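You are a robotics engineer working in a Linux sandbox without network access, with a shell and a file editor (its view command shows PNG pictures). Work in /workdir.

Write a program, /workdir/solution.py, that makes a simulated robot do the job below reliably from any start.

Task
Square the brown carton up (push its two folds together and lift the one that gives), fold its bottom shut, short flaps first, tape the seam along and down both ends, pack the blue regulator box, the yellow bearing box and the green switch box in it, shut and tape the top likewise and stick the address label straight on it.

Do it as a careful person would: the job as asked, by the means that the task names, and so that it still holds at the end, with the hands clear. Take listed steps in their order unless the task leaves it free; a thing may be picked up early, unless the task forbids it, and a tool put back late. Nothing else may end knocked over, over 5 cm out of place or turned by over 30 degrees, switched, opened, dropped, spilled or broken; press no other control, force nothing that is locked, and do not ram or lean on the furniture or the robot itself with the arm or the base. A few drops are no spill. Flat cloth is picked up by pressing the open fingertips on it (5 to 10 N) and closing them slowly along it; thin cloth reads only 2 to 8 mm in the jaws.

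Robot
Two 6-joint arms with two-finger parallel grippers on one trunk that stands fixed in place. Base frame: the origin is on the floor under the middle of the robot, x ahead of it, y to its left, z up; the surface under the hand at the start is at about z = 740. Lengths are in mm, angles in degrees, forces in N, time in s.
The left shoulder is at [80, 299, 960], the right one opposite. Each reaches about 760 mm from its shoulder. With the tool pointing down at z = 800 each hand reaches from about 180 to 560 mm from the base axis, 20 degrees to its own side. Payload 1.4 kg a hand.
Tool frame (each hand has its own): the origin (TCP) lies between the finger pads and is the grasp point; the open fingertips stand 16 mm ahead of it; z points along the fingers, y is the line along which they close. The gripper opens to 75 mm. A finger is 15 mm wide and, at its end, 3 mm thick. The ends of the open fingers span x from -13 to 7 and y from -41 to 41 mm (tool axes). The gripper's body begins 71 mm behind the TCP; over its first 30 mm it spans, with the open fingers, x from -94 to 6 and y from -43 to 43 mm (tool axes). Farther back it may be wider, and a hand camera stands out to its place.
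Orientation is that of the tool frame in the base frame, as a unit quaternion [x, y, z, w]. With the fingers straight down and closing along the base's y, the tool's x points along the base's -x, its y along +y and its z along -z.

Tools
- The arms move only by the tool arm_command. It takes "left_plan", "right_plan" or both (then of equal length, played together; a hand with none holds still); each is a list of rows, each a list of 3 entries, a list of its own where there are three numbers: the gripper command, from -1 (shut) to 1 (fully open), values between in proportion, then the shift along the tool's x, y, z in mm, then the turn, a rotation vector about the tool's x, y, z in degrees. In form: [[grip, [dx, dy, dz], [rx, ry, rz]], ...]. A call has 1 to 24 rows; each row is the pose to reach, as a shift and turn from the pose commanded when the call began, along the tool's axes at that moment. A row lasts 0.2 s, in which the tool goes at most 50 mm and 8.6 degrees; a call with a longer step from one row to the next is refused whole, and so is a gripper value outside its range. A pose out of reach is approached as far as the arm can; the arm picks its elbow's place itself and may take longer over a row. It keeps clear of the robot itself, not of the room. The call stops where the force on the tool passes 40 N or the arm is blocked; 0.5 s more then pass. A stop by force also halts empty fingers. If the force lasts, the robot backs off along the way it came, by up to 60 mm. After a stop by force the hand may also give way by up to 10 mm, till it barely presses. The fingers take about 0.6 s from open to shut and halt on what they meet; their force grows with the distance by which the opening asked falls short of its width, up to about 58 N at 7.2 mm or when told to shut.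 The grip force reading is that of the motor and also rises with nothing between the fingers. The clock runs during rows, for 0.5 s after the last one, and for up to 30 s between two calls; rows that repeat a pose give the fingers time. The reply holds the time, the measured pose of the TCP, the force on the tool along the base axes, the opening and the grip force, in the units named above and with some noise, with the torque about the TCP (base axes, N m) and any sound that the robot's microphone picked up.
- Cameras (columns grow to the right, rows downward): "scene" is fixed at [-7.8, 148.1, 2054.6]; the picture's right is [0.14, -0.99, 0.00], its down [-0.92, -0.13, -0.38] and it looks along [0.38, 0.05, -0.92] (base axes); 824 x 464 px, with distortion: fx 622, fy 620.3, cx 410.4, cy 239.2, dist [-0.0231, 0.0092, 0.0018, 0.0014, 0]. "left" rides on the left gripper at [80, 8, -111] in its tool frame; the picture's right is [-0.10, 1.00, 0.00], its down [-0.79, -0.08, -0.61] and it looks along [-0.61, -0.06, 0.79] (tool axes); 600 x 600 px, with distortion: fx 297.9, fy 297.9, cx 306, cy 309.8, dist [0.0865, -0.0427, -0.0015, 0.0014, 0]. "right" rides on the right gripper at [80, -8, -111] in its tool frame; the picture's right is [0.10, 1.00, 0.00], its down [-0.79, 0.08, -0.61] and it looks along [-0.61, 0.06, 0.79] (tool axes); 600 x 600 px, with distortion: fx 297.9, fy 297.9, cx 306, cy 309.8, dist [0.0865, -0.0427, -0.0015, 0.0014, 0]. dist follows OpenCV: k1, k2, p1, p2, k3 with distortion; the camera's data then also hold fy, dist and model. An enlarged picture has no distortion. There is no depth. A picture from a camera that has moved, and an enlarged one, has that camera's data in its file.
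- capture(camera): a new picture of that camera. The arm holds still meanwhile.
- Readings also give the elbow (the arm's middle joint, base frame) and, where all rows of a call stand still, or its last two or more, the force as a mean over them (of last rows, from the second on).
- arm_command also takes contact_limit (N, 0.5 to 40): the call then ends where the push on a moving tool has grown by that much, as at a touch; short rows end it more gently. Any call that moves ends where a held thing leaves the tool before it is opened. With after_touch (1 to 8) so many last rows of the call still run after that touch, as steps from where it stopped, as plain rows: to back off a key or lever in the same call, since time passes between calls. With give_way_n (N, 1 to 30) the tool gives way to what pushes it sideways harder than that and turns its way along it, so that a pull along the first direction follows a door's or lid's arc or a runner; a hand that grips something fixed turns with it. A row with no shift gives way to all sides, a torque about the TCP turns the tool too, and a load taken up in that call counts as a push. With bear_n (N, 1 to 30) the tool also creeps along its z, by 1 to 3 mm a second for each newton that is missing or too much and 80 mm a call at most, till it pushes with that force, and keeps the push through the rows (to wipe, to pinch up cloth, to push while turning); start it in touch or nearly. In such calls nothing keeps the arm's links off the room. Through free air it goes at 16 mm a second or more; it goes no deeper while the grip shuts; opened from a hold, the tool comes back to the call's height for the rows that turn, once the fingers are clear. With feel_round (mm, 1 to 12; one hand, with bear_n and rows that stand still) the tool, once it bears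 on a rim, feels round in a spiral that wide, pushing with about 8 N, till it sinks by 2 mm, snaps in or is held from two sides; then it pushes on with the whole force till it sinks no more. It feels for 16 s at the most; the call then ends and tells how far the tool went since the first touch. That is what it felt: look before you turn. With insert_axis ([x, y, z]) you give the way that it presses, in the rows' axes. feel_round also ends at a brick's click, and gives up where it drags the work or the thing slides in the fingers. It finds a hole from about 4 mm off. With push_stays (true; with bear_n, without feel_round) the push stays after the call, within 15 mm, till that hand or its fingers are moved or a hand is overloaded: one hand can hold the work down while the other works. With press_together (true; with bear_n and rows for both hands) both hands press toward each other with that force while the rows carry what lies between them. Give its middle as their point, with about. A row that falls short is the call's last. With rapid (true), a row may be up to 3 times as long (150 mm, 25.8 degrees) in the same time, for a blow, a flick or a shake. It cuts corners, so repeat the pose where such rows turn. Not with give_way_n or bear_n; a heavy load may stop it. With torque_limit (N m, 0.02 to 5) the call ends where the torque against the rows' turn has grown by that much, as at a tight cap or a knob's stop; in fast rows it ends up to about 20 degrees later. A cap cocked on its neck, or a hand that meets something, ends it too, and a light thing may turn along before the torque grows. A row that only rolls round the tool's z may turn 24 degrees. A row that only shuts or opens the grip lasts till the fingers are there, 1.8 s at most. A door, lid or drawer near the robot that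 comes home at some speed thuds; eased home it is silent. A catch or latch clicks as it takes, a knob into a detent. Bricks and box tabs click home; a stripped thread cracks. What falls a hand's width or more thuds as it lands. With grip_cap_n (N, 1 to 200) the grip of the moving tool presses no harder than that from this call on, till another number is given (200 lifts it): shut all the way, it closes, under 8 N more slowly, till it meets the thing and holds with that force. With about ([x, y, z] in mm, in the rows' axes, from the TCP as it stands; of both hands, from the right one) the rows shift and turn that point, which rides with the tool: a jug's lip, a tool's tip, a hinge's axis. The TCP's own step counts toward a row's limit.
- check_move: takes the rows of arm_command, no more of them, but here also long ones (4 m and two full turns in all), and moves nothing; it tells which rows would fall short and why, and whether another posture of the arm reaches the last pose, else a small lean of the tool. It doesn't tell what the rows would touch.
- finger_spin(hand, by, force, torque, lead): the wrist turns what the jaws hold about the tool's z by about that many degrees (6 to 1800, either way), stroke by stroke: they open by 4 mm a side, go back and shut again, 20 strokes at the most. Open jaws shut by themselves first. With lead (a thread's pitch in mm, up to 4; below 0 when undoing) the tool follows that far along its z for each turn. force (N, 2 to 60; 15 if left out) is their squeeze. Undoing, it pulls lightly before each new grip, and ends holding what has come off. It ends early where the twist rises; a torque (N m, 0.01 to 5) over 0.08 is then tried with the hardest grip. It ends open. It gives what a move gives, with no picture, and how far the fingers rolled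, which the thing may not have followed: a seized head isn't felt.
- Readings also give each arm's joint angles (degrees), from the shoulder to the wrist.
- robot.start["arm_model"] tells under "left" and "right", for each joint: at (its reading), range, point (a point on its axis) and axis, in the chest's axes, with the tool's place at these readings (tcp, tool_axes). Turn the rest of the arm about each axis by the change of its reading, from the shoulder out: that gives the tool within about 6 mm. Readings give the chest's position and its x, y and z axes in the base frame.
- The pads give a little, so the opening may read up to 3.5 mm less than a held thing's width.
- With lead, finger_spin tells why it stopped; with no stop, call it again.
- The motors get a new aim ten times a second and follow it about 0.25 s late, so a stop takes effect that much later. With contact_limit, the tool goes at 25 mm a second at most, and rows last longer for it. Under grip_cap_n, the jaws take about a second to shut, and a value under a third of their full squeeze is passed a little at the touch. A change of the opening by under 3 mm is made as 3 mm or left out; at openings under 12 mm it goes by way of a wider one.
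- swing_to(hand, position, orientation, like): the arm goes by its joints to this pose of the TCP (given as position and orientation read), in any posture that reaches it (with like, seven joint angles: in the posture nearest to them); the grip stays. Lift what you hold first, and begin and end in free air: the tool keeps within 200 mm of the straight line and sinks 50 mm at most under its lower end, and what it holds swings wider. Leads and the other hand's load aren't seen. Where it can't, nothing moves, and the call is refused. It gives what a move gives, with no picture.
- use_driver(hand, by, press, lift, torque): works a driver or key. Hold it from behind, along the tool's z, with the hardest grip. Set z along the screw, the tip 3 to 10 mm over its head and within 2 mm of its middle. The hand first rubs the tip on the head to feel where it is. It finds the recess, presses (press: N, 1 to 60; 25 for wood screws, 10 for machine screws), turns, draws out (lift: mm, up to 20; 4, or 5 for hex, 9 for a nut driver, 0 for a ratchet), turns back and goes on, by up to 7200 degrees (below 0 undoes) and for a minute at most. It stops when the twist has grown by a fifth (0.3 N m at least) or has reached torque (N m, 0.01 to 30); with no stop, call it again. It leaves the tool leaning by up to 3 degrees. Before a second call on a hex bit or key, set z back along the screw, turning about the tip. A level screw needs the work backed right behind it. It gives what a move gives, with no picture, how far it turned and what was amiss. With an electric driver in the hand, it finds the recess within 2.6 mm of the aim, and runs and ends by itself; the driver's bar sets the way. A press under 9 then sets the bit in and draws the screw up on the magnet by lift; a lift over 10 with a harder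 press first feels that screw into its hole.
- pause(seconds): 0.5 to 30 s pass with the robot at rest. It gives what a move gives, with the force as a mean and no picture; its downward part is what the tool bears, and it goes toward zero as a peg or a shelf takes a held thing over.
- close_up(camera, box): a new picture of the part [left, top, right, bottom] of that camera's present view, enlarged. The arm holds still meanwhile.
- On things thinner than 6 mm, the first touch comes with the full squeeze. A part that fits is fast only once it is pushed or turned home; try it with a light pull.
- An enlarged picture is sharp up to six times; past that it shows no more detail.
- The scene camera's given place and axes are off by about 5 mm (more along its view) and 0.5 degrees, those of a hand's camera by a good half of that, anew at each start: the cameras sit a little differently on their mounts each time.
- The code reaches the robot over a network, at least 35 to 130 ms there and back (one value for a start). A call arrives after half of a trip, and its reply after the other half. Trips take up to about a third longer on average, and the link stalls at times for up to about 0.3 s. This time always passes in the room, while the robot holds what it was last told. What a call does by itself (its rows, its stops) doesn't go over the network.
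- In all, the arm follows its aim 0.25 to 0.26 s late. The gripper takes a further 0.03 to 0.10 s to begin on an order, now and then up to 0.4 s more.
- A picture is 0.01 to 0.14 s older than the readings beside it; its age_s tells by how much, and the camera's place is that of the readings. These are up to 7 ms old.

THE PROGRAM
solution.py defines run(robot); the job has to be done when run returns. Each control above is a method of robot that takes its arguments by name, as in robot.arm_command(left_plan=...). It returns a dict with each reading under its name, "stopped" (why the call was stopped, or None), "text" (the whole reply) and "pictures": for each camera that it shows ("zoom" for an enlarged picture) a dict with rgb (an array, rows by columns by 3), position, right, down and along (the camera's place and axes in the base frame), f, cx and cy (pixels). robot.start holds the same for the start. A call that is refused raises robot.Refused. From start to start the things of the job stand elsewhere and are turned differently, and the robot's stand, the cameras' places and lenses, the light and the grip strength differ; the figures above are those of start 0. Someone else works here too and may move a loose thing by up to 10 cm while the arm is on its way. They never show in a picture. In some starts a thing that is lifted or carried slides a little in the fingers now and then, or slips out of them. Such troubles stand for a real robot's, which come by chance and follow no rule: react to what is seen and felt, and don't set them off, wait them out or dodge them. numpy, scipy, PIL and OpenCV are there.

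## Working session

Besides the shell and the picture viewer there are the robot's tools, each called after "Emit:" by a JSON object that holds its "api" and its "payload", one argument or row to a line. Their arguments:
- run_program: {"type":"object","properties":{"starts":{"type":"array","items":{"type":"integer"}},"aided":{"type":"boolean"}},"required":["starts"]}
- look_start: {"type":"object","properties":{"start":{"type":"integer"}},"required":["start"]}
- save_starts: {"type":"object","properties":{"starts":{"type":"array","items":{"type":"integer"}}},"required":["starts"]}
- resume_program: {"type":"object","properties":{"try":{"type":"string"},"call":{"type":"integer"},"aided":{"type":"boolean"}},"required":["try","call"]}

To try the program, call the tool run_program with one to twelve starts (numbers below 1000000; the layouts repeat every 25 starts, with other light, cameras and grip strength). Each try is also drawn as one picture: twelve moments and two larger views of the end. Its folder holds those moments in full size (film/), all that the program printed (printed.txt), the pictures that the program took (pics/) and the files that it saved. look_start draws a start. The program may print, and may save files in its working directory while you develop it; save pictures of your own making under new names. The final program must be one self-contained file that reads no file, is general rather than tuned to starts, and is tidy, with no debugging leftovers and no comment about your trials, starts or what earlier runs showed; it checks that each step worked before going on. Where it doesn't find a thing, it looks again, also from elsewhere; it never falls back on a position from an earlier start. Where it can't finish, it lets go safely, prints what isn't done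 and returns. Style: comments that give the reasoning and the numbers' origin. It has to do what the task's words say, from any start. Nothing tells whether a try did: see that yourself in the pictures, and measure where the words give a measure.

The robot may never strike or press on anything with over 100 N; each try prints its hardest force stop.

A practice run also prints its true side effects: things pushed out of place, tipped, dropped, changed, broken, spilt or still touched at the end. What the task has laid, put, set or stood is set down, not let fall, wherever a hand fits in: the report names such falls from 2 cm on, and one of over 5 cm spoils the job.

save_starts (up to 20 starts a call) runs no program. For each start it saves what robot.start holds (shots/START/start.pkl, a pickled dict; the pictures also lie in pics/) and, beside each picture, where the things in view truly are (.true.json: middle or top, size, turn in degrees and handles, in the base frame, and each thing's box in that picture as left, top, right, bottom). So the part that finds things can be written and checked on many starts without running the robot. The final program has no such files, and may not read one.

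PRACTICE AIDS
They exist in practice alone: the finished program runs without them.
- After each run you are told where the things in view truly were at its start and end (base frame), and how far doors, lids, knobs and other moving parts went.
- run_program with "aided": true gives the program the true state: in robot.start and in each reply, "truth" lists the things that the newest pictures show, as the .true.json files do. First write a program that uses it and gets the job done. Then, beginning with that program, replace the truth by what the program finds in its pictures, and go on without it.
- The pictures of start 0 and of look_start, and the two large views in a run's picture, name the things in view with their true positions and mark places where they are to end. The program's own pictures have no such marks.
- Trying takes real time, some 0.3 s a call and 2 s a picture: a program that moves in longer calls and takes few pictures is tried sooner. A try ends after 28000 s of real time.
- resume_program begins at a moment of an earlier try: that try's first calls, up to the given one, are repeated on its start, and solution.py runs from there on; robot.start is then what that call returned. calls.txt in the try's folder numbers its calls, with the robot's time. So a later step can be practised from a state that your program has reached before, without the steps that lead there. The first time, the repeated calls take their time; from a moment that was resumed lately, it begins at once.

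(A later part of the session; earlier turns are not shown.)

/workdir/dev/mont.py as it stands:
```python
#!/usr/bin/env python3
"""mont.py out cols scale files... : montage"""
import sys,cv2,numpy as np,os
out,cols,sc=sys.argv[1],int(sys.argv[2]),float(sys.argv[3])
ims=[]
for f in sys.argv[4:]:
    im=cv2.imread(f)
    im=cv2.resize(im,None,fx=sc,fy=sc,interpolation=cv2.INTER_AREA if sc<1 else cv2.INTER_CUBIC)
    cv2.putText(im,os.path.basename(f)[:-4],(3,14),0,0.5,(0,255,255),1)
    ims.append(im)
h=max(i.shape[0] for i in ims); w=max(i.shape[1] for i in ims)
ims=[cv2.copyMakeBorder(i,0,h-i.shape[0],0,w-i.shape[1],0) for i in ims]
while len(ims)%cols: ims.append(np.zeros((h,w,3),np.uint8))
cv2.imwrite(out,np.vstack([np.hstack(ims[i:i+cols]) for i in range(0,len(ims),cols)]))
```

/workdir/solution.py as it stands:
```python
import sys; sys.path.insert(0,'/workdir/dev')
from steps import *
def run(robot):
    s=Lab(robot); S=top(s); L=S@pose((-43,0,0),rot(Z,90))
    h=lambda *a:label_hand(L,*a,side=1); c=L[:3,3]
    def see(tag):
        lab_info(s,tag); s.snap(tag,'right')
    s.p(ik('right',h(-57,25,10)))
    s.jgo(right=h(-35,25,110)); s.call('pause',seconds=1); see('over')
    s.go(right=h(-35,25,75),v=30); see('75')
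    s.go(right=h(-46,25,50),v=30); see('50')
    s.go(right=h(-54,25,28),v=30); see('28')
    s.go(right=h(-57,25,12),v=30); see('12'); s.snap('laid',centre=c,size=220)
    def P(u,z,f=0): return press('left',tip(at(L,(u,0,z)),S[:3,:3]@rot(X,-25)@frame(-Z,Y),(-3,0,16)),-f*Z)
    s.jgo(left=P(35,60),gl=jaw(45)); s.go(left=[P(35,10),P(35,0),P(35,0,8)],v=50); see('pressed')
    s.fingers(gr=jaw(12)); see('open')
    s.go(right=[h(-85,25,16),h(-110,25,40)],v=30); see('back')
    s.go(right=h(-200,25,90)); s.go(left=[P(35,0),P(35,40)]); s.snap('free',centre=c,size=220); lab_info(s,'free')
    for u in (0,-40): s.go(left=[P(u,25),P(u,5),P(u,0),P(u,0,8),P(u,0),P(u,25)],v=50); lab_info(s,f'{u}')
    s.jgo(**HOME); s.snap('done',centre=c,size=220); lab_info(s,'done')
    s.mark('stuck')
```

```bash
cd /workdir; cat dev/lab.py; cat dev/core.py; cat dev/last.sh; cat dev/head.py
```

```text
"""dev harness for experiments"""
import pickle,os,copy,glob,cv2,re
from kin import *
np.set_printoptions(precision=1,suppress=True,linewidth=160)
SIDES=('left','right')
def project(cam,P):
    d=np.asarray(P,float)-cam['position']; z=d@cam['along']; x=d@cam['right']/z; y=d@cam['down']/z
    if 'dist' in cam:
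        k1,k2,p1,p2,k3=cam['dist']; r2=x*x+y*y; k=1+r2*(k1+r2*(k2+r2*k3))
        x,y=x*k+2*p1*x*y+p2*(r2+2*x*x),y*k+p1*(r2+2*y*y)+2*p2*x*y
    return np.stack([cam['f']*x+cam['cx'],cam.get('fy',cam['f'])*y+cam['cy']],-1)
def ray(cam,uv):
    uv=np.asarray(uv,float); K=np.array([[cam['f'],0,cam['cx']],[0,cam.get('fy',cam['f']),cam['cy']],[0,0,1.]])
    n=cv2.undistortPoints(uv.reshape(-1,1,2),K,np.asarray(cam.get('dist',np.zeros(5)),float)).reshape(uv.shape)
    return n[...,:1]*cam['right']+n[...,1:]*cam['down']+cam['along']
def on_plane(cam,uv,z):
    d=ray(cam,uv); return cam['position']+d*((z-cam['position'][2])/d[...,2:])
class Lab:
    def __init__(s,robot,resume=False):
        s.robot=robot; s.r=robot.start; s.n=0; s.v={}; s.log=open('log.txt','w',buffering=1); s.states={}; s.hist=[]
        if 'arm_model' in robot.start and robot.start['t']==0:
            s.cmd={k:s.read(k) for k in SIDES}; s.grip={k:1. for k in SIDES}
            s.scene={k:v for k,v in robot.start['pictures']['scene'].items() if k!='rgb'}; s.T={}
        else:
            key=(robot.start['t'],)
            for f in sorted(glob.glob('/workdir/runs/*/states.pkl'),reverse=True):
                st=pickle.load(open(f,'rb'))
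                c=[v for v in st.values() if abs(v['t']-key[0])<.06 and all(np.linalg.norm(np.array(v['pos'][k])-robot.start[k+'_position'])<1 for k in SIDES)]
                if c: break
            c=c[-1]; s.cmd,s.grip,s.scene,s.T,s.v,s.n=c['cmd'],c['grip'],c['scene'],c['T'],c['v'],c['n']
            s.p('resumed from',f,s.n)
        s.note(robot.start)
    def check(s,ok):
        if not ok: raise RuntimeError('abort')
    def p(s,*a): print(*a,file=s.log)
    def note(s,r):
        for t in r.get('truth') or []: s.T[t['name'].replace('brown carton ','')]=t
    def read(s,k): return pose(s.r[k+'_position'],Rot.from_quat(s.r[k+'_orientation']).as_matrix())
    def force(s,k): return np.array(s.r.get(k+'_mean force',s.r[k+'_ft_force']))
    def q(s,k): return np.delete(s.r[k+'_joint angles'],2)
    def call(s,name,**kw):
        r=getattr(s.robot,name)(**kw); s.n+=1; s.note(r)
        if 'left_position' in r: s.r=r
        s.hist.append((s.n,name,kw,{k:v for k,v in r.items() if k!='pictures'},copy.deepcopy(s.cmd)))
        return r
    def mark(s,name=''):
        s.call('pause',seconds=.5)
        s.states[s.n]=copy.deepcopy(dict(t=s.r['t'],pos={k:s.r[k+'_position'] for k in SIDES},cmd=s.cmd,grip=s.grip,scene=s.scene,T=s.T,v=s.v,n=s.n))
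        pickle.dump(s.states,open('states.pkl','wb')); pickle.dump(s.hist,open('hist.pkl','wb')); s.p('MARK',name,'call',s.n,'t',s.r['t'])
    def rows(s,paths,grips=None,**kw):
        """paths: side -> list of poses (one per row)"""
        n=max(len(p) for p in paths.values()); grips=grips or {}
        for i0 in range(0,n,24):
            i1=min(n,i0+24); plan={}; start=copy.deepcopy(s.cmd); seg={}
            for k,P in paths.items():
                P=list(P)+[P[-1]]*(n-len(P)); seg[k]=P[i0:i1]; g=grips.get(k,s.grip[k]); g=list(np.broadcast_to(g,(n,)))[i0:i1]
                D=[inv(s.cmd[k])@T for T in seg[k]]
                plan[k+'_plan']=[[float(gi),[round(float(v),2) for v in d[:3,3]],[round(float(v),3) for v in rv(d[:3,:3])]] for gi,d in zip(g,D)]
                s.grip[k]=g[-1]
            r=s.call('arm_command',**plan,**kw)
            extra=[l for l in r['text'].split('\n') if not re.match(r'(left|right)_|t:|chest|stops so far|(left|right) joints allow',l)]
            if extra: s.p('   !!',s.n,' / '.join(extra)[:400])
            loose=r['stopped'] or any('out of reach' in l for l in extra) or 'bear_n' in kw or 'give_way_n' in kw
            for k in paths:
                s.cmd[k]=seg[k][-1]
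                if loose:
                    s.v['adrift'+k]=1
                    P=[start[k]]+seg[k]; M=s.read(k)
                    if max(np.abs(p-P[0]).max() for p in P)<1e-6 and 'bear_n' not in kw: continue
                    c=[blend(a,b,t) for a,b in zip(P,P[1:]) for t in np.linspace(0,1,11)]
                    e=[np.linalg.norm(T[:3,3]-M[:3,3])+3*np.linalg.norm(rv(T[:3,:3]@M[:3,:3].T)) for T in c]
                    s.cmd[k]=c[int(np.argmin(e))] if min(e)<20 and 'bear_n' not in kw else M
            if loose and (r['stopped'] or 'out of reach' in r['text']): return r['stopped'] or 'reach'
    def go(s,left=None,right=None,v=150,w=35,gl=None,gr=None,hold=0,**kw):
        """left/right: pose or list of poses, passed together"""
        way={k:([P] if isinstance(P,np.ndarray) else list(P)) for k,P in (('left',left),('right',right)) if P is not None}
        m=max(len(p) for p in way.values()); paths={k:[] for k in way}; cur=dict(s.cmd)
        for j in range(m):
            nxt={k:P[min(j,len(P)-1)] for k,P in way.items()}
            n=int(np.ceil(max(max(np.linalg.norm(nxt[k][:3,3]-cur[k][:3,3])/(v*.2),np.linalg.norm(rv(nxt[k][:3,:3]@cur[k][:3,:3].T))/(w*.2),1e-3) for k in way)))
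            for k in way: paths[k]+=[blend(cur[k],nxt[k],(i+1)/n) for i in range(n)]
            cur.update(nxt)
        for k in way:
            paths[k]+=[paths[k][-1]]*hold
            mg=[margin(k,T) for T in paths[k]]
            if min(mg)<0: i=int(np.argmin(mg)); s.p('   margin',k,round(min(mg)),paths[k][i][:3,3],ik(k,paths[k][i])); s.check(min(mg)>-2)
        return s.rows(paths,{k:g for k,g in (('left',gl),('right',gr)) if g is not None},**kw)
    def jgo(s,left=None,right=None,w=35,**kw):
        """joint-space way"""
        way={k:P for k,P in (('left',left),('right',right)) if P is not None}
        a={k:ik(k,s.cmd[k]) for k in way}; b={k:ik(k,way[k]) for k in way}
        n=max(int(np.abs(a[k]-b[k]).max()/5)+1 for k in way)
        r=s.go(**{k:[fk(k,a[k]+(b[k]-a[k])*(i+1)/n) for i in range(n-1)]+[way[k]] for k in way},v=220,w=40,**kw)
        for k in way:
            if s.v.pop('adrift'+k,0): s.call('swing_to',hand=k,position=way[k][:3,3].tolist(),orientation=Rot.from_matrix(way[k][:3,:3]).as_quat().tolist(),like=s.r[k+'_joint angles']); s.cmd[k]=way[k]
        return r
    def fingers(s,gl=None,gr=None,n=4,**kw):
        return s.rows({k:[s.cmd[k]]*n for k,g in (('left',gl),('right',gr)) if g is not None},{k:g for k,g in (('left',gl),('right',gr)) if g is not None},**kw)
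    def shift(s,k,d,R=None):
        return pose(s.cmd[k][:3,3]+d,s.cmd[k][:3,:3] if R is None else R@s.cmd[k][:3,:3])
    def show(s,tag='',sides=SIDES):
        s.p(f'{s.n} {tag}:',' | '.join(f"{k[0]} p{s.read(k)[:3,3]} e{s.read(k)[:3,3]-s.cmd[k][:3,3]} r{rv(s.read(k)[:3,:3]@s.cmd[k][:3,:3].T)} F{s.force(k)} o{s.r[k+'_opening']}" for k in sides))
    def carton(s,tag=''):
        ins=s.T.get('inside',{}); cur={t['name'].replace('brown carton ','') for t in s.r.get('truth',[])}
        s.p('     carton',tag,ins.get('top'),ins.get('yaw'),' '.join(f"{''.join(w[0] for w in k.split())}={t['now']:.0f}{'' if k in cur else '?'}" for k,t in sorted(s.T.items(),key=lambda kt:kt[0].split()[::-1]) if 'now' in t))
    def snap(s,name,camera='scene',centre=None,size=500,box=None):
        if centre is not None:
            cam=s.scene; c=project(cam,centre); h=size/2*cam['f']/((np.array(centre)-cam['position'])@cam['along'])
            box=[c[0]-h*824/464,c[1]-h,c[0]+h*824/464,c[1]+h]; box=[int(np.clip(b,0,m)) for b,m in zip(box,(824,464,824,464))]
        r=s.call('close_up',camera=camera,box=box) if box else s.call('capture',camera=camera)
        p=list(r['pictures'].values())[0]; cv2.imwrite(f's{s.n:03d}_{name}.png',p['rgb'][...,::-1])
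        pickle.dump(dict(cam={k:v for k,v in p.items() if k!='rgb'},r={k:v for k,v in s.r.items() if k!='pictures'},truth=r.get('truth')),open(f's{s.n:03d}_{name}.pkl','wb'))
        return p
def tip(p,R,d=(-3,0,16)):
    return pose(np.asarray(p,float)-R@d,R)
ROLLER=np.array([141.5,-50.5,0])
def gunpose(p,t,lam):
    l=np.radians(lam); gx=-(np.sin(l)*t+np.cos(l)*Z); R=frame(np.cross(Z,t),gx)
    return pose(p-R@ROLLER,R)
def grasp(flip,x=-60,z=0,al=0): return pose((x,-17,z),rot(Y,-al)@frame(-Z,X if flip else -X))
def settle(s,side,T,n=2,**kw):
    s.go(**{side:T},**kw)
    for i in range(n):
        M=s.read(side); s.go(**{side:pose(s.cmd[side][:3,3]+T[:3,3]-M[:3,3],T[:3,:3]@M[:3,:3].T@s.cmd[side][:3,:3])})
def camT(side):
    s=1 if side=='left' else -1
    al=unit([-.61,-.06*s,.79]); return pose([80,8*s,-111],frame(al,[-.10*s,1,0]))
def look(side,eye,target,zmin=775,pref=None):
    """tool pose with the camera at eye looking at target; best margin, TCP above zmin"""
    best=None
    for roll in range(0,360,10):
        R=frame(np.array(target,float)-eye,np.cross(np.array(target,float)-eye,Z)+1e-6*X)@rot(Z,roll)
        T=pose(eye,R)@inv(camT(side)); m=min(margin(side,T),15)
        if at(T,[[0,41,16],[0,-41,16],[-94,0,-68]])[:,2].min()<zmin: continue
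        m-=abs((roll-(180 if pref is None else pref)+180)%360-180)*.02
        if best is None or m>best[0]: best=(m,T,roll)
    return best[1]
import glob
exec(''.join(open(f).read() for f in sorted(glob.glob('/workdir/src/[a-d]_*.py'))),globals())
np.set_printoptions(precision=1,suppress=True,linewidth=170)
class Fake:
    class Refused(Exception): pass
    def __init__(s,r): s.start=r
def draw(view,model,values,col=(0,0,255),im=None):
    im=view.rgb[...,::-1].copy() if im is None else im
    f=model.faces(values); a,b,sh=edge_points(f,4); on,_=outline(f,a,b,sh,view.place()[:3,3],view.focal[0]); c=f.reshape(-1,3)
    for p in view.project((c[a]*(1-sh)+c[b]*sh)[on]):
        if np.isfinite(p).all(): cv2.circle(im,tuple(np.round(p*4).astype(int)),4,col,-1,cv2.LINE_AA,2)
    return im
def shade(view,colour,im):
    m=view.map(colour)[...,0]; im[np.isnan(m)]=im[np.isnan(m)]*.6+np.array([70,0,0]); return im
def sheet(ims,cols,w,fn='/workdir/tmp/m.png'):
    T=[cv2.resize(i,(w,int(i.shape[0]*w/i.shape[1])),interpolation=cv2.INTER_AREA) for i in ims]; R=[]
    for j in range(0,len(T),cols):
        row=T[j:j+cols]; h=max(len(t) for t in row); row=np.hstack([np.pad(t,((0,h-len(t)),(0,0),(0,0))) for t in row]); R.append(np.pad(row,((0,0),(0,cols*w-row.shape[1]),(0,0))))
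    cv2.imwrite(fn,np.vstack(R))
#!/bin/bash
# last.sh [cols scale]: log and montage of the newest run
rm -f /workdir/tmp/m.png; d=$(ls -d /workdir/runs/* | tail -1); echo $d; cat $d/log.txt | sed "s# .bf=-\?0?\?##g; s# .tf=-\?0?\?##g" | cut -c1-300; tail -5 $d/printed.txt
ls $d/s[0-9]*.png >/dev/null 2>&1 && /workdir/dev/mont.py /workdir/tmp/m.png ${1:-3} ${2:-0.6} $d/s[0-9]*.png
import sys; sys.path.insert(0,'/workdir/dev')
from lab import *
```

```bash
cd /workdir; sed -n 219,303p dev/steps.py
```

```text
def jaw(mm): return mm/37.5-1
def holder(S,u,h,f=0,lean=15,fx=0,fy=0,x=0):
    R=S[:3,:3]@rot(X,-lean)@frame(-Z,Y)
    return press('left',tip(at(S,(x,u,h)),R,(0,0,16)),S[:3,:3]@[fx,fy,-f],(0,0,16))
def ltip(s,S): return at(inv(S)@s.read('left'),(0,0,16))
def drop_gun(s,G2=None):
    G2=s.v['park'] if G2 is None else G2; H=s.v['H']
    s.jgo(right=held(pose((0,0,110))@G2,H)); s.go(right=[held(pose((0,0,25))@G2,H)]); s.go(right=[held(G2,H),G2@H],v=60); s.fingers(gr=0.2); s.go(right=pose((0,0,100))@G2@H)
def ends(s,S):
    for k,sg in (('left',1),('right',-1)):
        s.jgo(**{k:look(k,at(S,(-30,sg*290,30)),at(S,(0,sg*123,-35)))},**{'g'+k[0]:1}); c=s.snap('end_'+k,k); p=project(c,at(S,(0,sg*123,-35)))
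        s.snap('zoom_'+k,k,box=[int(p[0]-110),int(p[1]-110),int(p[0]+110),int(p[1]+110)])
def clamp(K,gap,f,psi=0,beta=55,dz=0):
    """K: frame on the axis between the two closed tips, y to the left"""
    out={}
    for k,sg in (('left',-1),('right',1)):
        T=pose((0,0,dz))@K@tip((0,-sg*(123.5+gap),0),sq_hand(k,beta,psi),(7,0,16))
        out[k]=press(k,T,K[:3,1]*sg*f,(7,0,16))
    return out
def slide(s,K,K2):
    s.jgo(**clamp(K,35,0,dz=90),gl=-1,gr=-1); s.go(**clamp(K,25,0)); s.go(**both([clamp(K,0,0),clamp(K,0,3.5)]),v=50); s.show('clamped')
    s.go(**clamp(K2,0,3.5),v=80,w=20); s.show('slid'); s.go(**clamp(K2,25,0),v=80); s.go(**clamp(K2,35,0,dz=110))
def hold_shut(s,S):
    s.jgo(left=holder(S,80,90),gl=1); settle(s,'left',holder(S,80,65,x=4),1); s.go(left=holder(S,80,45,x=4),v=60); eye(s,'on',['left']); s.p(ltip(s,S))
    for h,f,o in ((30,4,70),(20,10,55),(8,16,36),(0,18,30)): s.go(left=holder(S,80,h,f,x=3),gl=jaw(o),v=60)
    eye(s,'shut',['left']); s.p(ltip(s,S))
def gun_true(s):
    s.call('capture',camera='scene'); g=s.T['red tape gun']; G=s.read('right')@inv(s.v['H']); d=np.array(g['centre'])-G[:3,3]; s.p('gun true-read',d); return d
def clamp(K,gap,f,psi=-35,beta=40,dz=0,fz=0):
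    """K: frame on the axis between the two closed tips, y to the left"""
    out={}
    for k,sg in (('left',-1),('right',1)):
        d=(-3,3*sg,16); T=pose((0,0,dz))@K@tip((0,-sg*(123.5+gap),0),rot(Y,psi)@rot(X,sg*beta)@DOWN,d)
        out[k]=press(k,T,K[:3,1]*sg*f+fz*Z,d)
    return out
def holder(S,u,h,f=0,lean=None,fx=0,fy=0,x=0):
    if lean is None: lean=np.interp(h,[0,90],[20,32])
    R=S[:3,:3]@rot(X,-lean)@frame(-Z,Y)
    return press('left',tip(at(S,(x,u,h)),R,(-5,0,16)),S[:3,:3]@[fx,fy,-f],(-5,0,16))
def clamp(K,gap,f,psi=None,beta=25,dz=0,fz=0,half=123.5):
    out={}; yaw=np.degrees(np.arctan2(K[1,0],K[0,0]))
    for k,sg in (('left',-1),('right',1)):
        p=np.interp(sg*yaw,[-50,0,50],[-8,-30,-50]) if psi is None else psi
        d=(-3,3*sg,16); T=pose((0,0,dz))@K@tip((0,-sg*(half+gap),0),rot(Y,p)@rot(X,sg*beta)@DOWN,d)
        out[k]=press(k,T,K[:3,1]*sg*f+fz*Z,d)
    return out
def slide(s,K,K2,half=123.5,f=3.5):
    c=lambda K,gap,f,dz=0: clamp(K,gap,f,dz=dz,half=half)
    s.jgo(**c(K,25,0,75),gl=-1,gr=-1); s.go(**c(K,20,0)); s.go(**both([c(K,0,0),c(K,0,f)]),v=50); s.show('clamped')
    s.go(**both([c(blend(K,K2,t),0,f) for t in np.linspace(0,1,10)[1:]]),v=100,w=30); s.show('slid'); s.go(**c(K2,20,0),v=80); s.go(**c(K2,25,0,75))
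def gstep(s,S,tag,L,v=40,pic=False):
    s.go(right=[gun_at(s,S,*a) for a in L],v=v); s.show(tag,['right']); s.p('      roller',roller(s,S))
    if pic: s.snap(tag,centre=at(S,(0,0,-20)),size=360); body(s)
def fix_H(s):
    d=gun_true(s); s.v['H']=pose(-(s.read('right')@inv(s.v['H']))[:3,:3].T@d)@s.v['H']
def stroke(s,S,end='bottom',F=4.5):
    step=lambda *a: gstep(s,S,*a)
    step('near',[(-160,-65,-12)],80)
    step('touch',[(-135,-65,-12),(-135,-65,-12,(-F,0))],30)
    step('up',[(-135,-15,-12,(-F,0))],40)
    step('over',[(-134,0,-10,(-F*.7,1)),(-125,10,-5,(-1,4)),(-105,11,0,(0,6)),(-30,11,5,(0,6))],40)
    s.go(left=[holder(S,80,0,0),holder(S,100,50,0)],v=60)
    s.jgo(left=pose((330,420,1000),rot(Z,20)@FWD)); S=top(s,end)
    step('end',[(105,11,5,(0,6))],60)
    step('edge',[(140,11,5,(0,3))],40)
    for f in (2,5,8): step('cut',[(142,-12,5,(0,f))],40)
    step('off',[(145,40,5),(0,70,0)],80,True)
def stroke(s,S,end='bottom',F=4.5,hold=True):
    step=lambda *a: gstep(s,S,*a)
    step('near',[(-160,-65,-12)],80)
    step('touch',[(-135,-65,-12),(-135,-65,-12,(-F,0))],30)
    step('up',[(-135,-5,-12,(-F,-1.5)),(-135,14,-12,(-F*.8,-1.5))],40)
    s.check(roller(s,S)[2]>2)
    step('over',[(-112,14,-8,(-1,0)),(-105,11,-5,(0,6)),(-30,11,5,(0,6))],40)
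    s.check(roller(s,S)[1]>-60)
    s.go(left=[holder(S,80,0,0),holder(S,100,50,0)],v=60)
    s.jgo(left=pose((330,420,1000),rot(Z,20)@FWD)); S=top(s,end)
    step('end',[(105,11,5,(0,6))],60); s.mark('end')
    step('edge',[(140,11,5,(0,3))],40)
    for f in (2,5,8): step('cut',[(142,-12,5,(0,f))],40)
    step('off',[(145,40,5),(0,70,0)],80,True)
def tiltinfo(s,tag):
    s.show(tag); s.call('capture',camera='scene'); c={t['name'].replace('brown carton ',''):t for t in s.r.get('truth',[])}
    s.p('      ',*[f"{k[:9]}{np.array(c[k]['centre'])}" for k in ('brown carton','back wall','left wall','left top flap','left bottom flap') if k in c],' '.join(f"{''.join(w[0] for w in k.split())}={t['now']:.0f}" for k,t in sorted(c.items()) if 'now' in t and 'top' in k))
def flip(s,S,f=5,beta=40):
```

```bash
cd /workdir; for n in 025 031 046 050 056 060 061 062 063 064 065 066 067; do echo "== $n"; cat runs/${n}_start0/solution.py | grep -v '^import\|^from\|^def run'; done
```

```text
== 025
    s=Lab(robot); F=s.v['F']
    square(s,F); F=s.v['F']=flat_pose(s)
    V=overfold(s,F,s.T['left wall']['now']); s.mark('V')
    for ths in ([110,125],[135],[142],[146],[149],[152],[155]):
        s.go(right=[V(t) for t in ths],v=40); peek(s,f"{ths[-1]} {at(s.read('right'),(-3,30,16))}")
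        if s.T['left wall']['now']>149.5: break
    s.snap('over',centre=at(F,(0,0,80)),size=350); F2=flat_pose(s); D=pose(F2[:3,3]-F[:3,3])
    W=[D@V(t,0) for t in (135,120,105,90)]+[D@pose((0,-40,60))@V(85,0)]
    if s.go(right=W,v=60): s.go(right=W[-1],v=60)
    s.snap('free',centre=at(F,(0,0,80)),size=350); s.carton()
    s.mark('squared')
== 031
    s=Lab(robot); K=pose((449,103,828),rot(Z,-1))
    s.go(right=pose((350,-260,980),DOWN))
    stand(s,K,(420,10),15); S=s.v['S']=standing(s); s.p(S); s.snap('free',centre=S[:3,3],size=450)
    s.mark('standing')
    sp=lambda a,r=62:{k:short_pose(S,k,a,r) for k in SIDES}
    s.jgo(**sp(-30),gl=.6,gr=.6)
    for a in (15,30,45):
        s.go(**both([sp(a-15),sp(a)]),v=40); s.show(f'{a}'); s.snap(f'{a}',centre=S[:3,3],size=450); body(s)
    if s.T['left bottom flap']['now']<15: return
    for peak in (90,110,130):
        s.go(**both([sp(a) for a in np.linspace(45,peak,5)]),v=60); s.show(f'{peak}'); s.snap(f'{peak}',centre=S[:3,3],size=450); body(s)
        s.call('pause',seconds=3)
        s.go(**both([sp(a) for a in np.linspace(peak,30,5)]),v=100); eye(s,'rest')
    s.go(**sp(-30)); s.snap('free',centre=S[:3,3],size=450); body(s)
    s.mark('short')
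== 046
    s=Lab(robot); S=top(s); D=pose((0,0,-50))
    slide(s,S@D,pose((425,-50,S[2,3]),rot(Z,17))@D); s.go(right=pose((400,-300,1000),FWD)); S=top(s); s.p(S); s.mark('slid')
    hold_shut(s,S); take_gun(s,grasp(1,-34,-5,8)); S=top(s)
    def step(tag,L,v=40,pic=False):
        s.go(right=[gun_at(s,S,*a) for a in L],v=v); s.show(tag,['right']); s.p('      roller',roller(s,S))
        if pic: s.snap(tag,centre=at(S,(0,40,-20)),size=360); body(s)
    s.jgo(right=gun_at(s,S,-175,20,-15)); d=gun_true(s); s.v['H']=pose(-(s.read('right')@inv(s.v['H']))[:3,:3].T@d)@s.v['H']; gun_true(s)
    s.mark('ready')
    step('near',[(-160,-65,-15)],80)
    step('touch',[(-135,-65,-15),(-134,-65,-15,(-2,0))],30)
    step('up',[(-134,-10,-15,(-2,0))],40)
    step('over',[(-133,4,-10,(-1,1)),(-123,11,-5,(0,3)),(-105,11,0,(0,5)),(-30,11,5,(0,5))],40)
    s.go(left=[holder(S,80,0,0),holder(S,100,50,0)],v=50)
    s.jgo(left=pose((250,500,1000),rot(Z,40)@FWD)); S=top(s)
    step('end',[(20,11,25,(0,5)),(90,11,48,(0,5))],50)
    s.mark('end')
    step('edge',[(120,11,52,(0,4)),(137,6,52,(0,1))],30)
    step('down',[(137,-10,52,(1,0)),(135,-35,52,(2,0))],30)
    step('down',[(135,-65,52,(2,0))],30,True)
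    s.mark('down')
    for lam in (45,38,30,22): step('cut',[(135,-65,lam,(2,0))],30)
    step('off',[(190,-55,20),(190,60,20),(-100,80,0)],100,True)
    S=top(s); drop_gun(s); ends(s,S); s.mark('taped')
== 050
    s=Lab(robot); S=top(s)
    stroke(s,S); drop_gun(s); s.mark('stroke1')
    S=top(s); D=pose((0,0,-22)); c=np.array([415,-10,S[2,3]])
    slide(s,S@D,pose(c,rot(Z,-55))@D); S=top(s); s.p(S)
    slide(s,S@pose(R=rot(Z,90))@D,pose(c,rot(Z,-55))@D,88); S=top(s); s.p(S); s.mark('turned')
    s.go(right=pose((400,-300,1000),FWD))
    s.jgo(left=holder(S,80,50),gl=jaw(60)); s.go(left=[holder(S,80,0),holder(S,80,0,16)],v=60)
    take_gun(s,grasp(1,-34,-5,10)); S=top(s); s.jgo(right=gun_at(s,S,-175,20,-12)); fix_H(s); s.mark('ready')
    stroke(s,S); drop_gun(s); S=top(s); s.mark('stroke2')
    slide(s,S@D,pose(c,rot(Z,0))@D); S=top(s); s.p(S); s.mark('taped'); ends(s,S)
== 056
    s=Lab(robot); S=top(s); sync(s,'left'); sync(s,'right')
    flip(s,S,test=4); tiltinfo(s,'end'); s.mark('flipped')
== 060
    s=Lab(robot)
    K=pose((413,-14,800),rot(Z,3)); K2=pose((415,60,800))
    slide(s,K@pose((0,0,10)),K2@pose((0,0,10)))
    s.go(**clamp(K2,40,0,dz=170))
    s.jgo(right=pose((330,-330,1000),FWD),left=pose((380,280,980),rot(Z,-45)@DOWN))
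    for name,w,z in (('blue regulator box',-30,747),('yellow bearing box',-30,786),('green switch box',36,745)):
        S,W=topwalls(s); pack(s,name,pose(np.r_[S[:2,3],0],S[:3,:3]),w,z)
    s.snap('packed',centre=S[:3,3],size=350)
    s.mark('packed')
    S,W=topwalls(s); fold_short(s,W,140,20); s.snap('short',centre=S[:3,3],size=350); s.mark('short')
    s.go(right=[s.shift('right',(0,-60,40)),pose((400,-260,1000),FWD)],left=s.shift('left',(0,60,40)))
    fold_long(s); s.go(left=pose((330,260,1020),FWD)); s.snap('free',centre=S[:3,3],size=450); body(s); s.mark('long')
== 061
    s=Lab(robot)
    K=pose((413,-14,800),rot(Z,3)); K2=pose((392,105,800))
    slide(s,K@pose((0,0,10)),K2@pose((0,0,10)))
    s.go(**clamp(K2,40,0,dz=170))
    s.jgo(right=pose((330,-330,1000),FWD),left=pose((380,340,980),rot(Z,-45)@DOWN))
    for name,w,z,c in (('blue regulator box',-32,747,8),('yellow bearing box',-35,786,8),('green switch box',35,745,0)):
        pack(s,name,w,z,c)
    s.snap('packed',centre=(392,105,800),size=350)
    s.mark('packed')
    S,W=topwalls(s); fold_short(s,W,140,20); s.snap('short',centre=S[:3,3],size=350); s.mark('short')
    s.go(right=[s.shift('right',(0,-60,40)),pose((400,-260,1000),FWD)],left=s.shift('left',(0,60,40)))
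    fold_long(s); s.go(left=pose((330,260,1020),FWD)); s.snap('free',centre=S[:3,3],size=450); body(s); s.mark('long')
== 062
    s=Lab(robot); S,W=topwalls(s)
    def sp(a,f=1,up=0): return {k:sweep(k,W[k][0]+20*X,W[k][1],a,f,up,(6 if k=='left' else -6)) for k in SIDES}
    for T in (2,5,10):
        s.go(**both([sp(80,0,3),sp(90),sp(105),sp(120),sp(135)]),v=60); s.call('pause',seconds=T); eye(s,f'held{T}')
        s.go(**both([sp(a,0,3) for a in np.linspace(135,70,4)]),v=100); eye(s,'rest')
    s.go(**sp(60,0,70)); D=pose((0,0,-30)); s.go(**clamp(S@D,40,0,dz=150))
    slide(s,S@D,pose((440,-30,S[2,3]),rot(Z,10))@D); s.go(**clamp(pose((440,-30,S[2,3]),rot(Z,10))@D,40,0,dz=150)); s.jgo(**HOME); s.mark('slid')
    fold_long(s); s.snap('free',centre=S[:3,3],size=450); body(s); s.mark('long')
== 063
    s=Lab(robot)
    fold_long(s); s.snap('free',centre=(430,-40,840),size=450); s.mark('long'); S=top(s); s.p(S); D=pose((0,0,-30))
    s.check(min(s.T[k+' top flap']['now'] for k in ('front','back'))>36)
    s.jgo(**clamp(S@D,40,0,dz=150),gl=-1,gr=-1); slide(s,S@D,pose((425,-50,S[2,3]),rot(Z,17))@D); s.go(right=pose((400,-300,1000),FWD),left=s.shift('left',(0,30,80))); S=top(s); s.p(S)
    hold_shut(s,S); take_gun(s,grasp(1,-34,-5,8)); S=top(s); s.jgo(right=gun_at(s,S,-175,20,-12)); fix_H(s); s.mark('ready')
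    stroke(s,S); drop_gun(s); s.mark('stroke1')
== 064
    s=Lab(robot); S=top(s)
    k='right'; s.jgo(right=look(k,at(S,(-30,-290,70)),at(S,(0,-123,-35))),gr=1); c=s.snap('end_'+k,k); p=project(c,at(S,(0,-123,-35)))
    s.snap('zoom_'+k,k,box=[int(p[0]-110),int(p[1]-110),int(p[0]+110),int(p[1]+110)]); s.snap('top',centre=S[:3,3],size=300)
== 065
    s=Lab(robot); S=top(s); D=pose((-35,0,-30))
    s.jgo(**HOME); slide(s,S@D,pose((405,195,S[2,3]),rot(Z,0))@D,f=5); s.jgo(**HOME); S=top(s); s.p(S); s.v['S']=S; s.mark('aside')
    t=s.T['address label']; L=pose(t['centre'],rot(Z,t['yaw']+90))
    for side in (1,-1): s.p(side,ik('right',label_hand(L,-57,10,0,side)))
    side=max((1,-1),key=lambda k:margin('right',label_hand(L,-57,10,0,k))); h=lambda *a:label_hand(L,*a,side=side); s.v['side']=side
    s.jgo(left=look('left',(600,130,900),(640,-60,815)))
    s.jgo(right=h(-120,10,60),gr=jaw(30)); s.go(right=h(-100,10,3)); s.snap('before','right'); s.snap('before','left')
    s.go(right=h(-57,10,3),v=50); s.snap('at','right'); c=s.snap('at','left'); p=project(c,(640,-60,815)); box=[int(p[0]-110),int(p[1]-110),int(p[0]+110),int(p[1]+110)]; s.snap('at','left',box=box)
    s.mark('at')
    s.fingers(gr=-1); lab_info(s,'shut'); s.snap('shut','left',box=box)
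    s.go(right=h(-90,10,8),v=40); lab_info(s,'33'); s.snap('33','left')
    s.go(right=h(-130,10,15),v=40); lab_info(s,'73'); s.snap('73','left')
    s.go(right=h(-170,10,25),v=40); lab_info(s,'113'); s.snap('113','left'); s.snap('113','right')
    s.mark('peeled')
== 066
    s=Lab(robot); S=top(s)
    t=s.T['address label']; L=pose(t['centre'],rot(Z,t['yaw']+90))
    h=lambda *a:label_hand(L,*a,side=1); c=(610,-60,815)
    s.jgo(right=h(-120,10,60),gr=jaw(30)); s.go(right=h(-100,10,5)); s.snap('before','right')
    s.go(right=h(-57,10,5),v=50); s.snap('at','right'); s.show('at',['right'])
    s.fingers(gr=-1); lab_info(s,'shut'); s.snap('shut','right'); s.snap('shut',centre=c,size=220)
    s.go(right=h(-90,10,8),v=40); lab_info(s,'33'); s.snap('33','right')
    s.go(right=h(-130,10,15),v=40); lab_info(s,'73'); s.snap('73','right')
    s.go(right=h(-170,10,25),v=40); lab_info(s,'113'); s.snap('113','right'); s.snap('113',centre=c,size=220)
    s.go(right=h(-190,10,90),v=40); lab_info(s,'up'); s.snap('up','right')
    s.mark('peeled')
== 067
    s=Lab(robot); S=top(s); L=S@pose((-43,0,0),rot(Z,90))
    h=lambda *a:label_hand(L,*a,side=1); c=L[:3,3]
    def see(tag):
        lab_info(s,tag); s.snap(tag,'right')
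    s.p(ik('right',h(-57,25,10)))
    s.jgo(right=h(-35,25,110)); s.call('pause',seconds=1); see('over')
    s.go(right=h(-35,25,75),v=30); see('75')
    s.go(right=h(-46,25,50),v=30); see('50')
    s.go(right=h(-54,25,28),v=30); see('28')
    s.go(right=h(-57,25,12),v=30); see('12'); s.snap('laid',centre=c,size=220)
    def P(u,z,f=0): return press('left',tip(at(L,(u,0,z)),S[:3,:3]@rot(X,-25)@frame(-Z,Y),(-3,0,16)),-f*Z)
    s.jgo(left=P(35,60),gl=jaw(45)); s.go(left=[P(35,10),P(35,0),P(35,0,8)],v=50); see('pressed')
    s.fingers(gr=jaw(12)); see('open')
    s.go(right=[h(-85,25,16),h(-110,25,40)],v=30); see('back')
    s.go(right=h(-200,25,90)); s.go(left=[P(35,0),P(35,40)]); s.snap('free',centre=c,size=220); lab_info(s,'free')
    for u in (0,-40): s.go(left=[P(u,25),P(u,5),P(u,0),P(u,0,8),P(u,0),P(u,25)],v=50); lab_info(s,f'{u}')
    s.jgo(**HOME); s.snap('done',centre=c,size=220); lab_info(s,'done')
    s.mark('stuck')
```

View /workdir/start0/pics/000_scene.png

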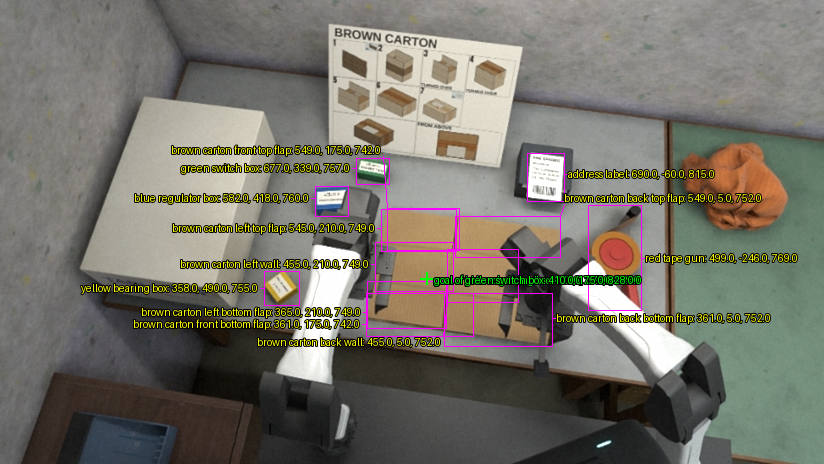

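```bash
cd /workdir; cat runs/025_start0/log.txt | cut -c1-260 | sed "s# .bf=-\?0?\?##g; s# .tf=-\?0?\?##g"; cat dev/t_fit.py; python3 -c "
import json
d=json.load(open('shots/0/pics/000_scene.true.json'))
for t in d['things']: print({k:v for k,v in t.items() if k!='box'})
" | cut -c1-260
```

```text
resumed from /workdir/runs/020_start0/states.pkl 13
19 P10: r p[ 418.5 -194.6  831.6] e[ -0.6 -36.3 -11.2] r[-7.7  0.7 -3.1] F[ 0.8 -7.6 -1.2] o0.0
     carton  [392.0, 104.0, 848.0] -92.0 bw=178 lw=2
21 P13: r p[ 418.5 -193.3  831.8] e[  1.3 -48.4 -14. ] r[-10.4   0.5  -4.2] F[ -0.8 -11.6   0.2] o0.0
     carton  [392.0, 105.0, 848.0] -92.0 bw=178 lw=2
23 P16: r p[ 418.4 -192.6  832. ] e[  3.5 -60.8 -17.2] r[-13.1   0.1  -5.4] F[  0.2 -12.4   0.4] o0.0
     carton  [392.0, 105.0, 848.0] -92.0 bw=178 lw=2
25 P20: r p[ 418.3 -190.3  832.4] e[  7.3 -75.5 -21.9] r[-16.5  -0.3  -6.8] F[  1.1 -16.    0.7] o0.0
     carton  [393.0, 106.0, 848.0] -92.0 bw=178 lw=2
27 55: r p[ 417.6 -170.2  887.8] e[ -5.4 -57.4   0. ] r[-11.5   1.3  -2.9] F[ -5.9 -13.5   1.4] o0.0
     carton  [394.0, 123.0, 861.0] -92.0 bw=178 lw=2
29 85: r p[422.9 -41.1 911.8] e[ -0.9 -14.1   6.6] r[-2.1 -0.1 -0. ] F[-4.3 -6.   1.4] o0.0
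     carton  [390.0, 88.0, 830.0] -91.0 bw=93 lw=87
31 105: r p[423.9  21.9 902.1] e[ 0.7 -8.7  4.9] r[-1.2 -0.  -0.3] F[-1.5 -1.8  0.7] o0.0
     carton  [391.0, 88.0, 830.0] -91.0 bw=70 lw=110 rw=110?
33 rest: r p[ 418.5 -219.6  901. ] e[-3.  -1.1 -4.9] r[-0.2  0.9 -0.4] F[ 0.1  0.3 -1.6] o0.0
     carton  [390.0, 89.0, 828.0] -91.0 bw=141 lw=39 rw=39
MARK opened call 35 t 53.0
38 V95: r p[420.7   6.9 918.5] e[10.6  8.8 25.7] r[ 4.  -3.4 -0.1] F[-2.3 -1.9  5.2] o60.1
     carton  [391.0, 88.0, 830.0] -91.0 ftf=1 bw=84 lw=96 rw=96?
MARK V call 41 t 64.0
42 125 [431.8 113.8 888.8]: r p[423.4  80.8 891.6] e[ 6.5 14.4 22.8] r[ 4.9 -1.8  0.5] F[-0.4  0.7  3.3] o59.8
     carton  [391.0, 89.0, 828.0] -91.0 ftf=1 bw=54 lw=126 rw=126
44 135 [431.4 130.7 871.4]: r p[423.   97.9 875.6] e[ 4.9 12.7 24. ] r[ 4.8 -1.4  0.4] F[-0.7 -0.5  4.2] o59.8
     carton  [391.0, 87.0, 828.0] -91.0 ftf=1 bw=45 lw=135 rw=135
46 142 [434.6 139.3 870.7]: r p[426.1 106.6 875.5] e[ 7.1  9.  37.4] r[ 4.8 -2.2  0.4] F[-6.8 -8.1  6.4] o59.5
     carton  [396.0, 94.0, 828.0] -91.0 ftf=1 bw=45 lw=135 rw=135
48 146 [438.9 148.1 870.4]: r p[430.2 115.4 875.1] e[10.8 11.8 45.4] r[ 5.6 -2.6  0.3] F[-6.2 -9.5  8.1] o59.5
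     carton  [400.0, 102.0, 828.0] -91.0 ftf=1 bw=45 lw=135 rw=135
50 149 [439.5 149.4 870.1]: r p[430.8 116.8 875.1] e[11.1  9.3 52. ] r[ 5.5 -2.5  0.2] F[-7.  -9.9 10. ] o59.5
     carton  [401.0, 103.0, 828.0] -91.0 ftf=1 bw=45 lw=135 rw=135
52 152 [441.8 152.2 870. ]: r p[433.  119.6 874.8] e[13.3 10.1 59.1] r[ 6.  -2.8  0.2] F[-6.  -8.4 13.1] o59.5
     carton  [404.0, 105.0, 828.0] -91.0 ftf=1 bw=45 lw=135 rw=135
54 155 [442.  152.5 869.6]: r p[433.2 119.9 874.4] e[13.6 10.1 66.7] r[ 5.9 -2.8  0.2] F[-1.  -4.6 15.3] o59.5
     carton  [404.0, 105.0, 828.0] -91.0 ftf=1 bw=45 lw=135 rw=135
     carton  [405.0, 103.0, 828.0] -91.0 ftf=1 bw=89 lw=91 rw=91
MARK squared call 60 t 80.9
from core import *
import pickle,time
for run,truth in (('008_start0',(455,175,0)),('008_start11',(449,219,17))):
    cal=Calibration(); views=[]
    for f in sorted(glob.glob(f'/workdir/runs/{run}/s*_ca[lr]*.pkl')):
        d=pickle.load(open(f,'rb')); c=dict(d['cam'],rgb=cv2.imread(f[:-3]+'png')[...,::-1]); arms=Arms(Fake(d['r']),cal)
        k='scene' if 'carton' in f else min(SIDES,key=lambda k:norm(c['position']-d['r'][k+'_position'])); views.append(View(k,c,arms))
    m=FlatCarton(); t=time.process_time()
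    x,s=locate(m,(430,150,0),views[:1],200,50,False); print(x,s,time.process_time()-t,cal.grey)
    for sub in (views[:1]+views[1:15:2]+views[15::2],views[:1]+views[2:15:2]+views[16::2],views):
        cal.values[:]=0; cal.certainty=np.diag(1/cal.SPREAD**2); t=time.process_time()
        y,s=fit(m,x,sub,(40,25,15,8,4,3),True); print(y,truth,round(s,2),round(time.process_time()-t,1)); print('   ',cal.values[:6],cal.values[6:18],cal.values[18:])
        for k in SIDES:
            print('     ',k,*[(lambda T:at(cal.correction(k,joints_for(k,T))@T,FINGERTIP)-at(T,FINGERTIP))(pose((430,SIGN[k]*100,z),R)) for z,R in ((760,DOWN),(900,rot(X,-SIGN[k]*40)@DOWN),(1000,rot(X,-SIGN[k]*75)@DOWN))])
sheet([shade(v,'board',draw(v,m,y)) for v in views[:3]+views[-3:]],3,600)
for k in SIDES: print(joints_for(k,REST[k]))
{'name': 'blue regulator box', 'centre': [582.0, 418.0, 760.0], 'size': [75.0, 55.0, 40.0], 'yaw': 102.0, 'tilt': 0, 'foot_top_z': [740.0, 780.0]}
{'name': 'brown carton inside', 'top': [410.0, 175.0, 828.0], 'size': [228.0, 158.0], 'yaw': -90.0}
{'name': 'yellow bearing box', 'centre': [358.0, 490.0, 755.0], 'size': [52.0, 52.0, 30.0], 'yaw': -133.0, 'tilt': 0, 'foot_top_z': [740.0, 770.0]}
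{'name': 'green switch box', 'centre': [677.0, 339.0, 757.0], 'size': [70.0, 40.0, 34.0], 'yaw': 87.0, 'tilt': 0, 'foot_top_z': [740.0, 774.0]}
{'name': 'address label', 'centre': [690.0, -60.0, 815.0], 'size': [76.0, 114.0, 0.0], 'yaw': -90.0, 'tilt': 0, 'foot_top_z': [814.0, 816.0]}
{'name': 'brown carton back bottom flap', 'centre': [361.0, 5.0, 752.0], 'handles': [[326.0, -34.0, 752.0]], 'moves': 'turns', 'axis': [0.0, -1.0, 0.0], 'pivot': [404.0, 5.0, 752.0], 'now': 0.0, 'shut_open': [90.0, 0.0]}
{'name': 'brown carton back wall', 'centre': [455.0, 5.0, 752.0], 'moves': 'turns', 'axis': [-1.0, 0.0, 0.0], 'pivot': [455.0, -115.0, 750.0], 'now': 178.0, 'shut_open': [90.0, 0.0]}
{'name': 'brown carton left bottom flap', 'centre': [365.0, 210.0, 749.0], 'handles': [[330.0, 183.0, 750.0]], 'moves': 'turns', 'axis': [0.0, -1.0, 0.03], 'pivot': [408.0, 210.0, 749.0], 'now': 0.0, 'shut_open': [90.0, 0.0]}
{'name': 'brown carton front bottom flap', 'centre': [361.0, 175.0, 742.0], 'handles': [[326.0, 214.0, 742.0]], 'moves': 'turns', 'axis': [0.0, 1.0, 0.0], 'pivot': [404.0, 175.0, 742.0], 'now': 0.0, 'shut_open': [90.0, 0.0]}
{'name': 'brown carton left wall', 'centre': [455.0, 210.0, 749.0], 'moves': 'turns', 'axis': [-1.0, 0.0, 0.0], 'pivot': [455.0, 125.0, 750.0], 'now': 2.0, 'shut_open': [90.0, 0.0]}
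{'name': 'brown carton back top flap', 'centre': [549.0, 5.0, 752.0], 'handles': [[584.0, 5.0, 752.0]], 'moves': 'turns', 'axis': [0.0, 1.0, 0.0], 'pivot': [506.0, 5.0, 752.0], 'now': 0.0, 'shut_open': [90.0, 0.0]}
{'name': 'red tape gun', 'centre': [499.0, -246.0, 769.0], 'size': [307.0, 125.0, 58.0], 'yaw': 10.0, 'tilt': 0, 'foot_top_z': [740.0, 798.0], 'handles': [[410.0, -279.0, 769.0]]}
{'name': 'brown carton left top flap', 'centre': [545.0, 210.0, 749.0], 'handles': [[580.0, 210.0, 749.0]], 'moves': 'turns', 'axis': [0.0, 1.0, -0.03], 'pivot': [502.0, 210.0, 749.0], 'now': 0.0, 'shut_open': [90.0, 0.0]}
{'name': 'brown carton front top flap', 'centre': [549.0, 175.0, 742.0], 'handles': [[584.0, 175.0, 742.0]], 'moves': 'turns', 'axis': [0.0, -1.0, 0.0], 'pivot': [506.0, 175.0, 742.0], 'now': 0.0, 'shut_open': [90.0, 0.0]}
```

```bash
cd /workdir; cat runs/024_start0/solution.py | grep -v '^import\|^from'; cat runs/024_start0/log.txt | cut -c1-200 | sed "s# .bf=-\?0\??\?##g; s# .tf=-\?0\??\?##g" | head -70; cat runs/009_start0/solution.py | head -40
```

```text
def run(robot):
    s=Lab(robot); F=s.v['F']
    for aL,aR,h in ((40,10,30),(20,10,30),(55,10,30),(40,20,30),(40,0,30),(40,10,80),(40,10,5)):
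        L=lambda dy=0,dz=0: F@tip((0,127+dy,dz),rot(X,-aL)@DOWN)
        R=lambda dy,dz: F@tip((0,-290+dy,dz),rot(X,aR)@DOWN)
        s.go(left=[L(0,50),L(0,18)],right=[R(-22,50),R(-22,18)],gr=-1,gl=-1); s.go(left=L(0,-16),right=R(-22,-6),v=30)
        s.go(right=[R(-22,-2),R(12,-2)],v=30)
        def lifted(h,P):
            d=unit([0,410,-h]); return dict(right=press('right',R(410*(1-d[1])+2,h),F[:3,:3]@(P*d-0.0*Z),d=(-3,0,10)),left=press('left',L(),F[:3,:3]@(-.7*P*Y-6*Z)))
        s.go(**lifted(h/2,5),v=40); s.go(**lifted(h,6),v=40); out=[]
        for P in (9,12,15,18,21,24):
            s.go(**lifted(h,P),v=30); s.call('capture',camera='left'); s.call('capture',camera='right')
            th=max(s.T[k]['now'] if 'left' in k else 180-s.T[k]['now'] for k in ('left wall','back wall')); M=s.read('right'); tp=at(M,(-3,0,16))
            out.append(f"P{P}:F{-s.force('right')[1]:.0f} y{tp[1]:.0f} z{tp[2]-740:.0f} a{np.degrees(np.arcsin(M[1,2])):.0f} th{th:.1f}")
            if th>6: break
        s.p((aL,aR,h),' | '.join(out))
        s.go(**lifted(h,4),v=60); s.go(**lifted(3,3),v=40); s.go(right=R(-25,5),left=L(12,5),v=50); s.go(right=R(-25,60),left=L(12,60))
        s.call('capture',camera='scene'); F=flat_pose(s); s.carton()
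        if s.T['left wall']['now']>2.5: break
resumed from /workdir/runs/020_start0/states.pkl 13
(40, 10, 30) P9:F6 y-199 z26 a12 th2.0 | P12:F10 y-198 z26 a12 th2.0 | P15:F11 y-197 z26 a12 th2.0 | P18:F14 y-196 z26 a12 th2.0 | P21:F16 y-194 z27 a13 th2.0 | P24:F19 y-191 z27 a13 th2.0
     carton  [393.0, 88.0, 828.0] -91.0 bw=178 lw=2 rw=2
(20, 10, 30) P9:F7 y-190 z25 a11 th2.0 | P12:F8 y-190 z25 a12 th2.0 | P15:F11 y-189 z26 a12 th2.0 | P18:F13 y-188 z26 a12 th2.0 | P21:F17 y-186 z26 a12 th2.0 | P24:F18 y-185 z26 a12 th2.0
     carton  [394.0, 94.0, 828.0] -90.0 bw=178 lw=2 rw=2
(55, 10, 30) P9:F6 y-184 z23 a11 th2.0 | P12:F9 y-183 z25 a11 th2.0 | P15:F10 y-182 z25 a12 th2.0 | P18:F14 y-180 z26 a12 th2.0 | P21:F16 y-178 z26 a12 th2.0 | P24:F18 y-174 z27 a13 th10.4
     carton  [395.0, 103.0, 828.0] -90.0 bw=178 lw=2 rw=2
(40, 20, 30) P9:F6 y-173 z27 a22 th2.0 | P12:F8 y-172 z26 a22 th2.0 | P15:F12 y-171 z27 a22 th2.0 | P18:F14 y-169 z27 a22 th2.0 | P21:F16 y-168 z28 a23 th2.0 | P24:F20 y-167 z28 a23 th2.0
     carton  [397.0, 111.0, 828.0] -90.0 bw=178 lw=2 rw=2
(40, 0, 30) P9:F6 y-166 z24 a2 th2.0 | P12:F9 y-164 z26 a2 th2.0 | P15:F11 y-163 z26 a2 th2.0 | P18:F14 y-160 z26 a3 th9.8
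     carton  [398.0, 119.0, 828.0] -90.0 bw=178 lw=2 rw=2
(40, 10, 80) P9:F5 y-150 z74 a12 th2.0 | P12:F9 y-149 z74 a12 th3.3 | P15:F10 y-137 z78 a15 th26.9
     carton  [401.0, 127.0, 828.0] -90.0 bw=177 lw=3 rw=3
import sys; sys.path.insert(0,'/workdir/dev')
from lab import *
def run(robot):
    s=Lab(robot)
    RL=rot(X,-25)@DOWN
    RR=rot(X,10)@DOWN
    s.go(left=tip((455,303,860),RL),right=tip((455,-133,860),RR),gl=-1,gr=-1)
    s.go(left=tip((455,303,728),RL),right=tip((455,-133,732),RR),v=80); s.show('down')
    s.go(right=tip((455,-133,744),RR)); s.show('up')
    s.mark('down')
    for i in range(3):
        s.go(right=s.shift('right',Y*16),v=25); s.show('push'); s.carton()
    s.snap('r','right'); s.snap('l','left')
    s.mark('pushed')
    p0=at(s.cmd['right'],(-3,0,16))
    for a in (7,15,30,50,70,90):
        p=p0+170*np.array([0,1-np.cos(np.radians(a)),np.sin(np.radians(a))])
        s.go(right=tip(p,rot(X,10+a*.55)@DOWN),left=tip((455,303,728),rot(X,-25-a*.3)@DOWN),v=40); s.show(f'a{a}'); s.carton()
        if a in (30,90): s.snap('a',centre=(455,90,820),size=450)
    s.mark('up')
```

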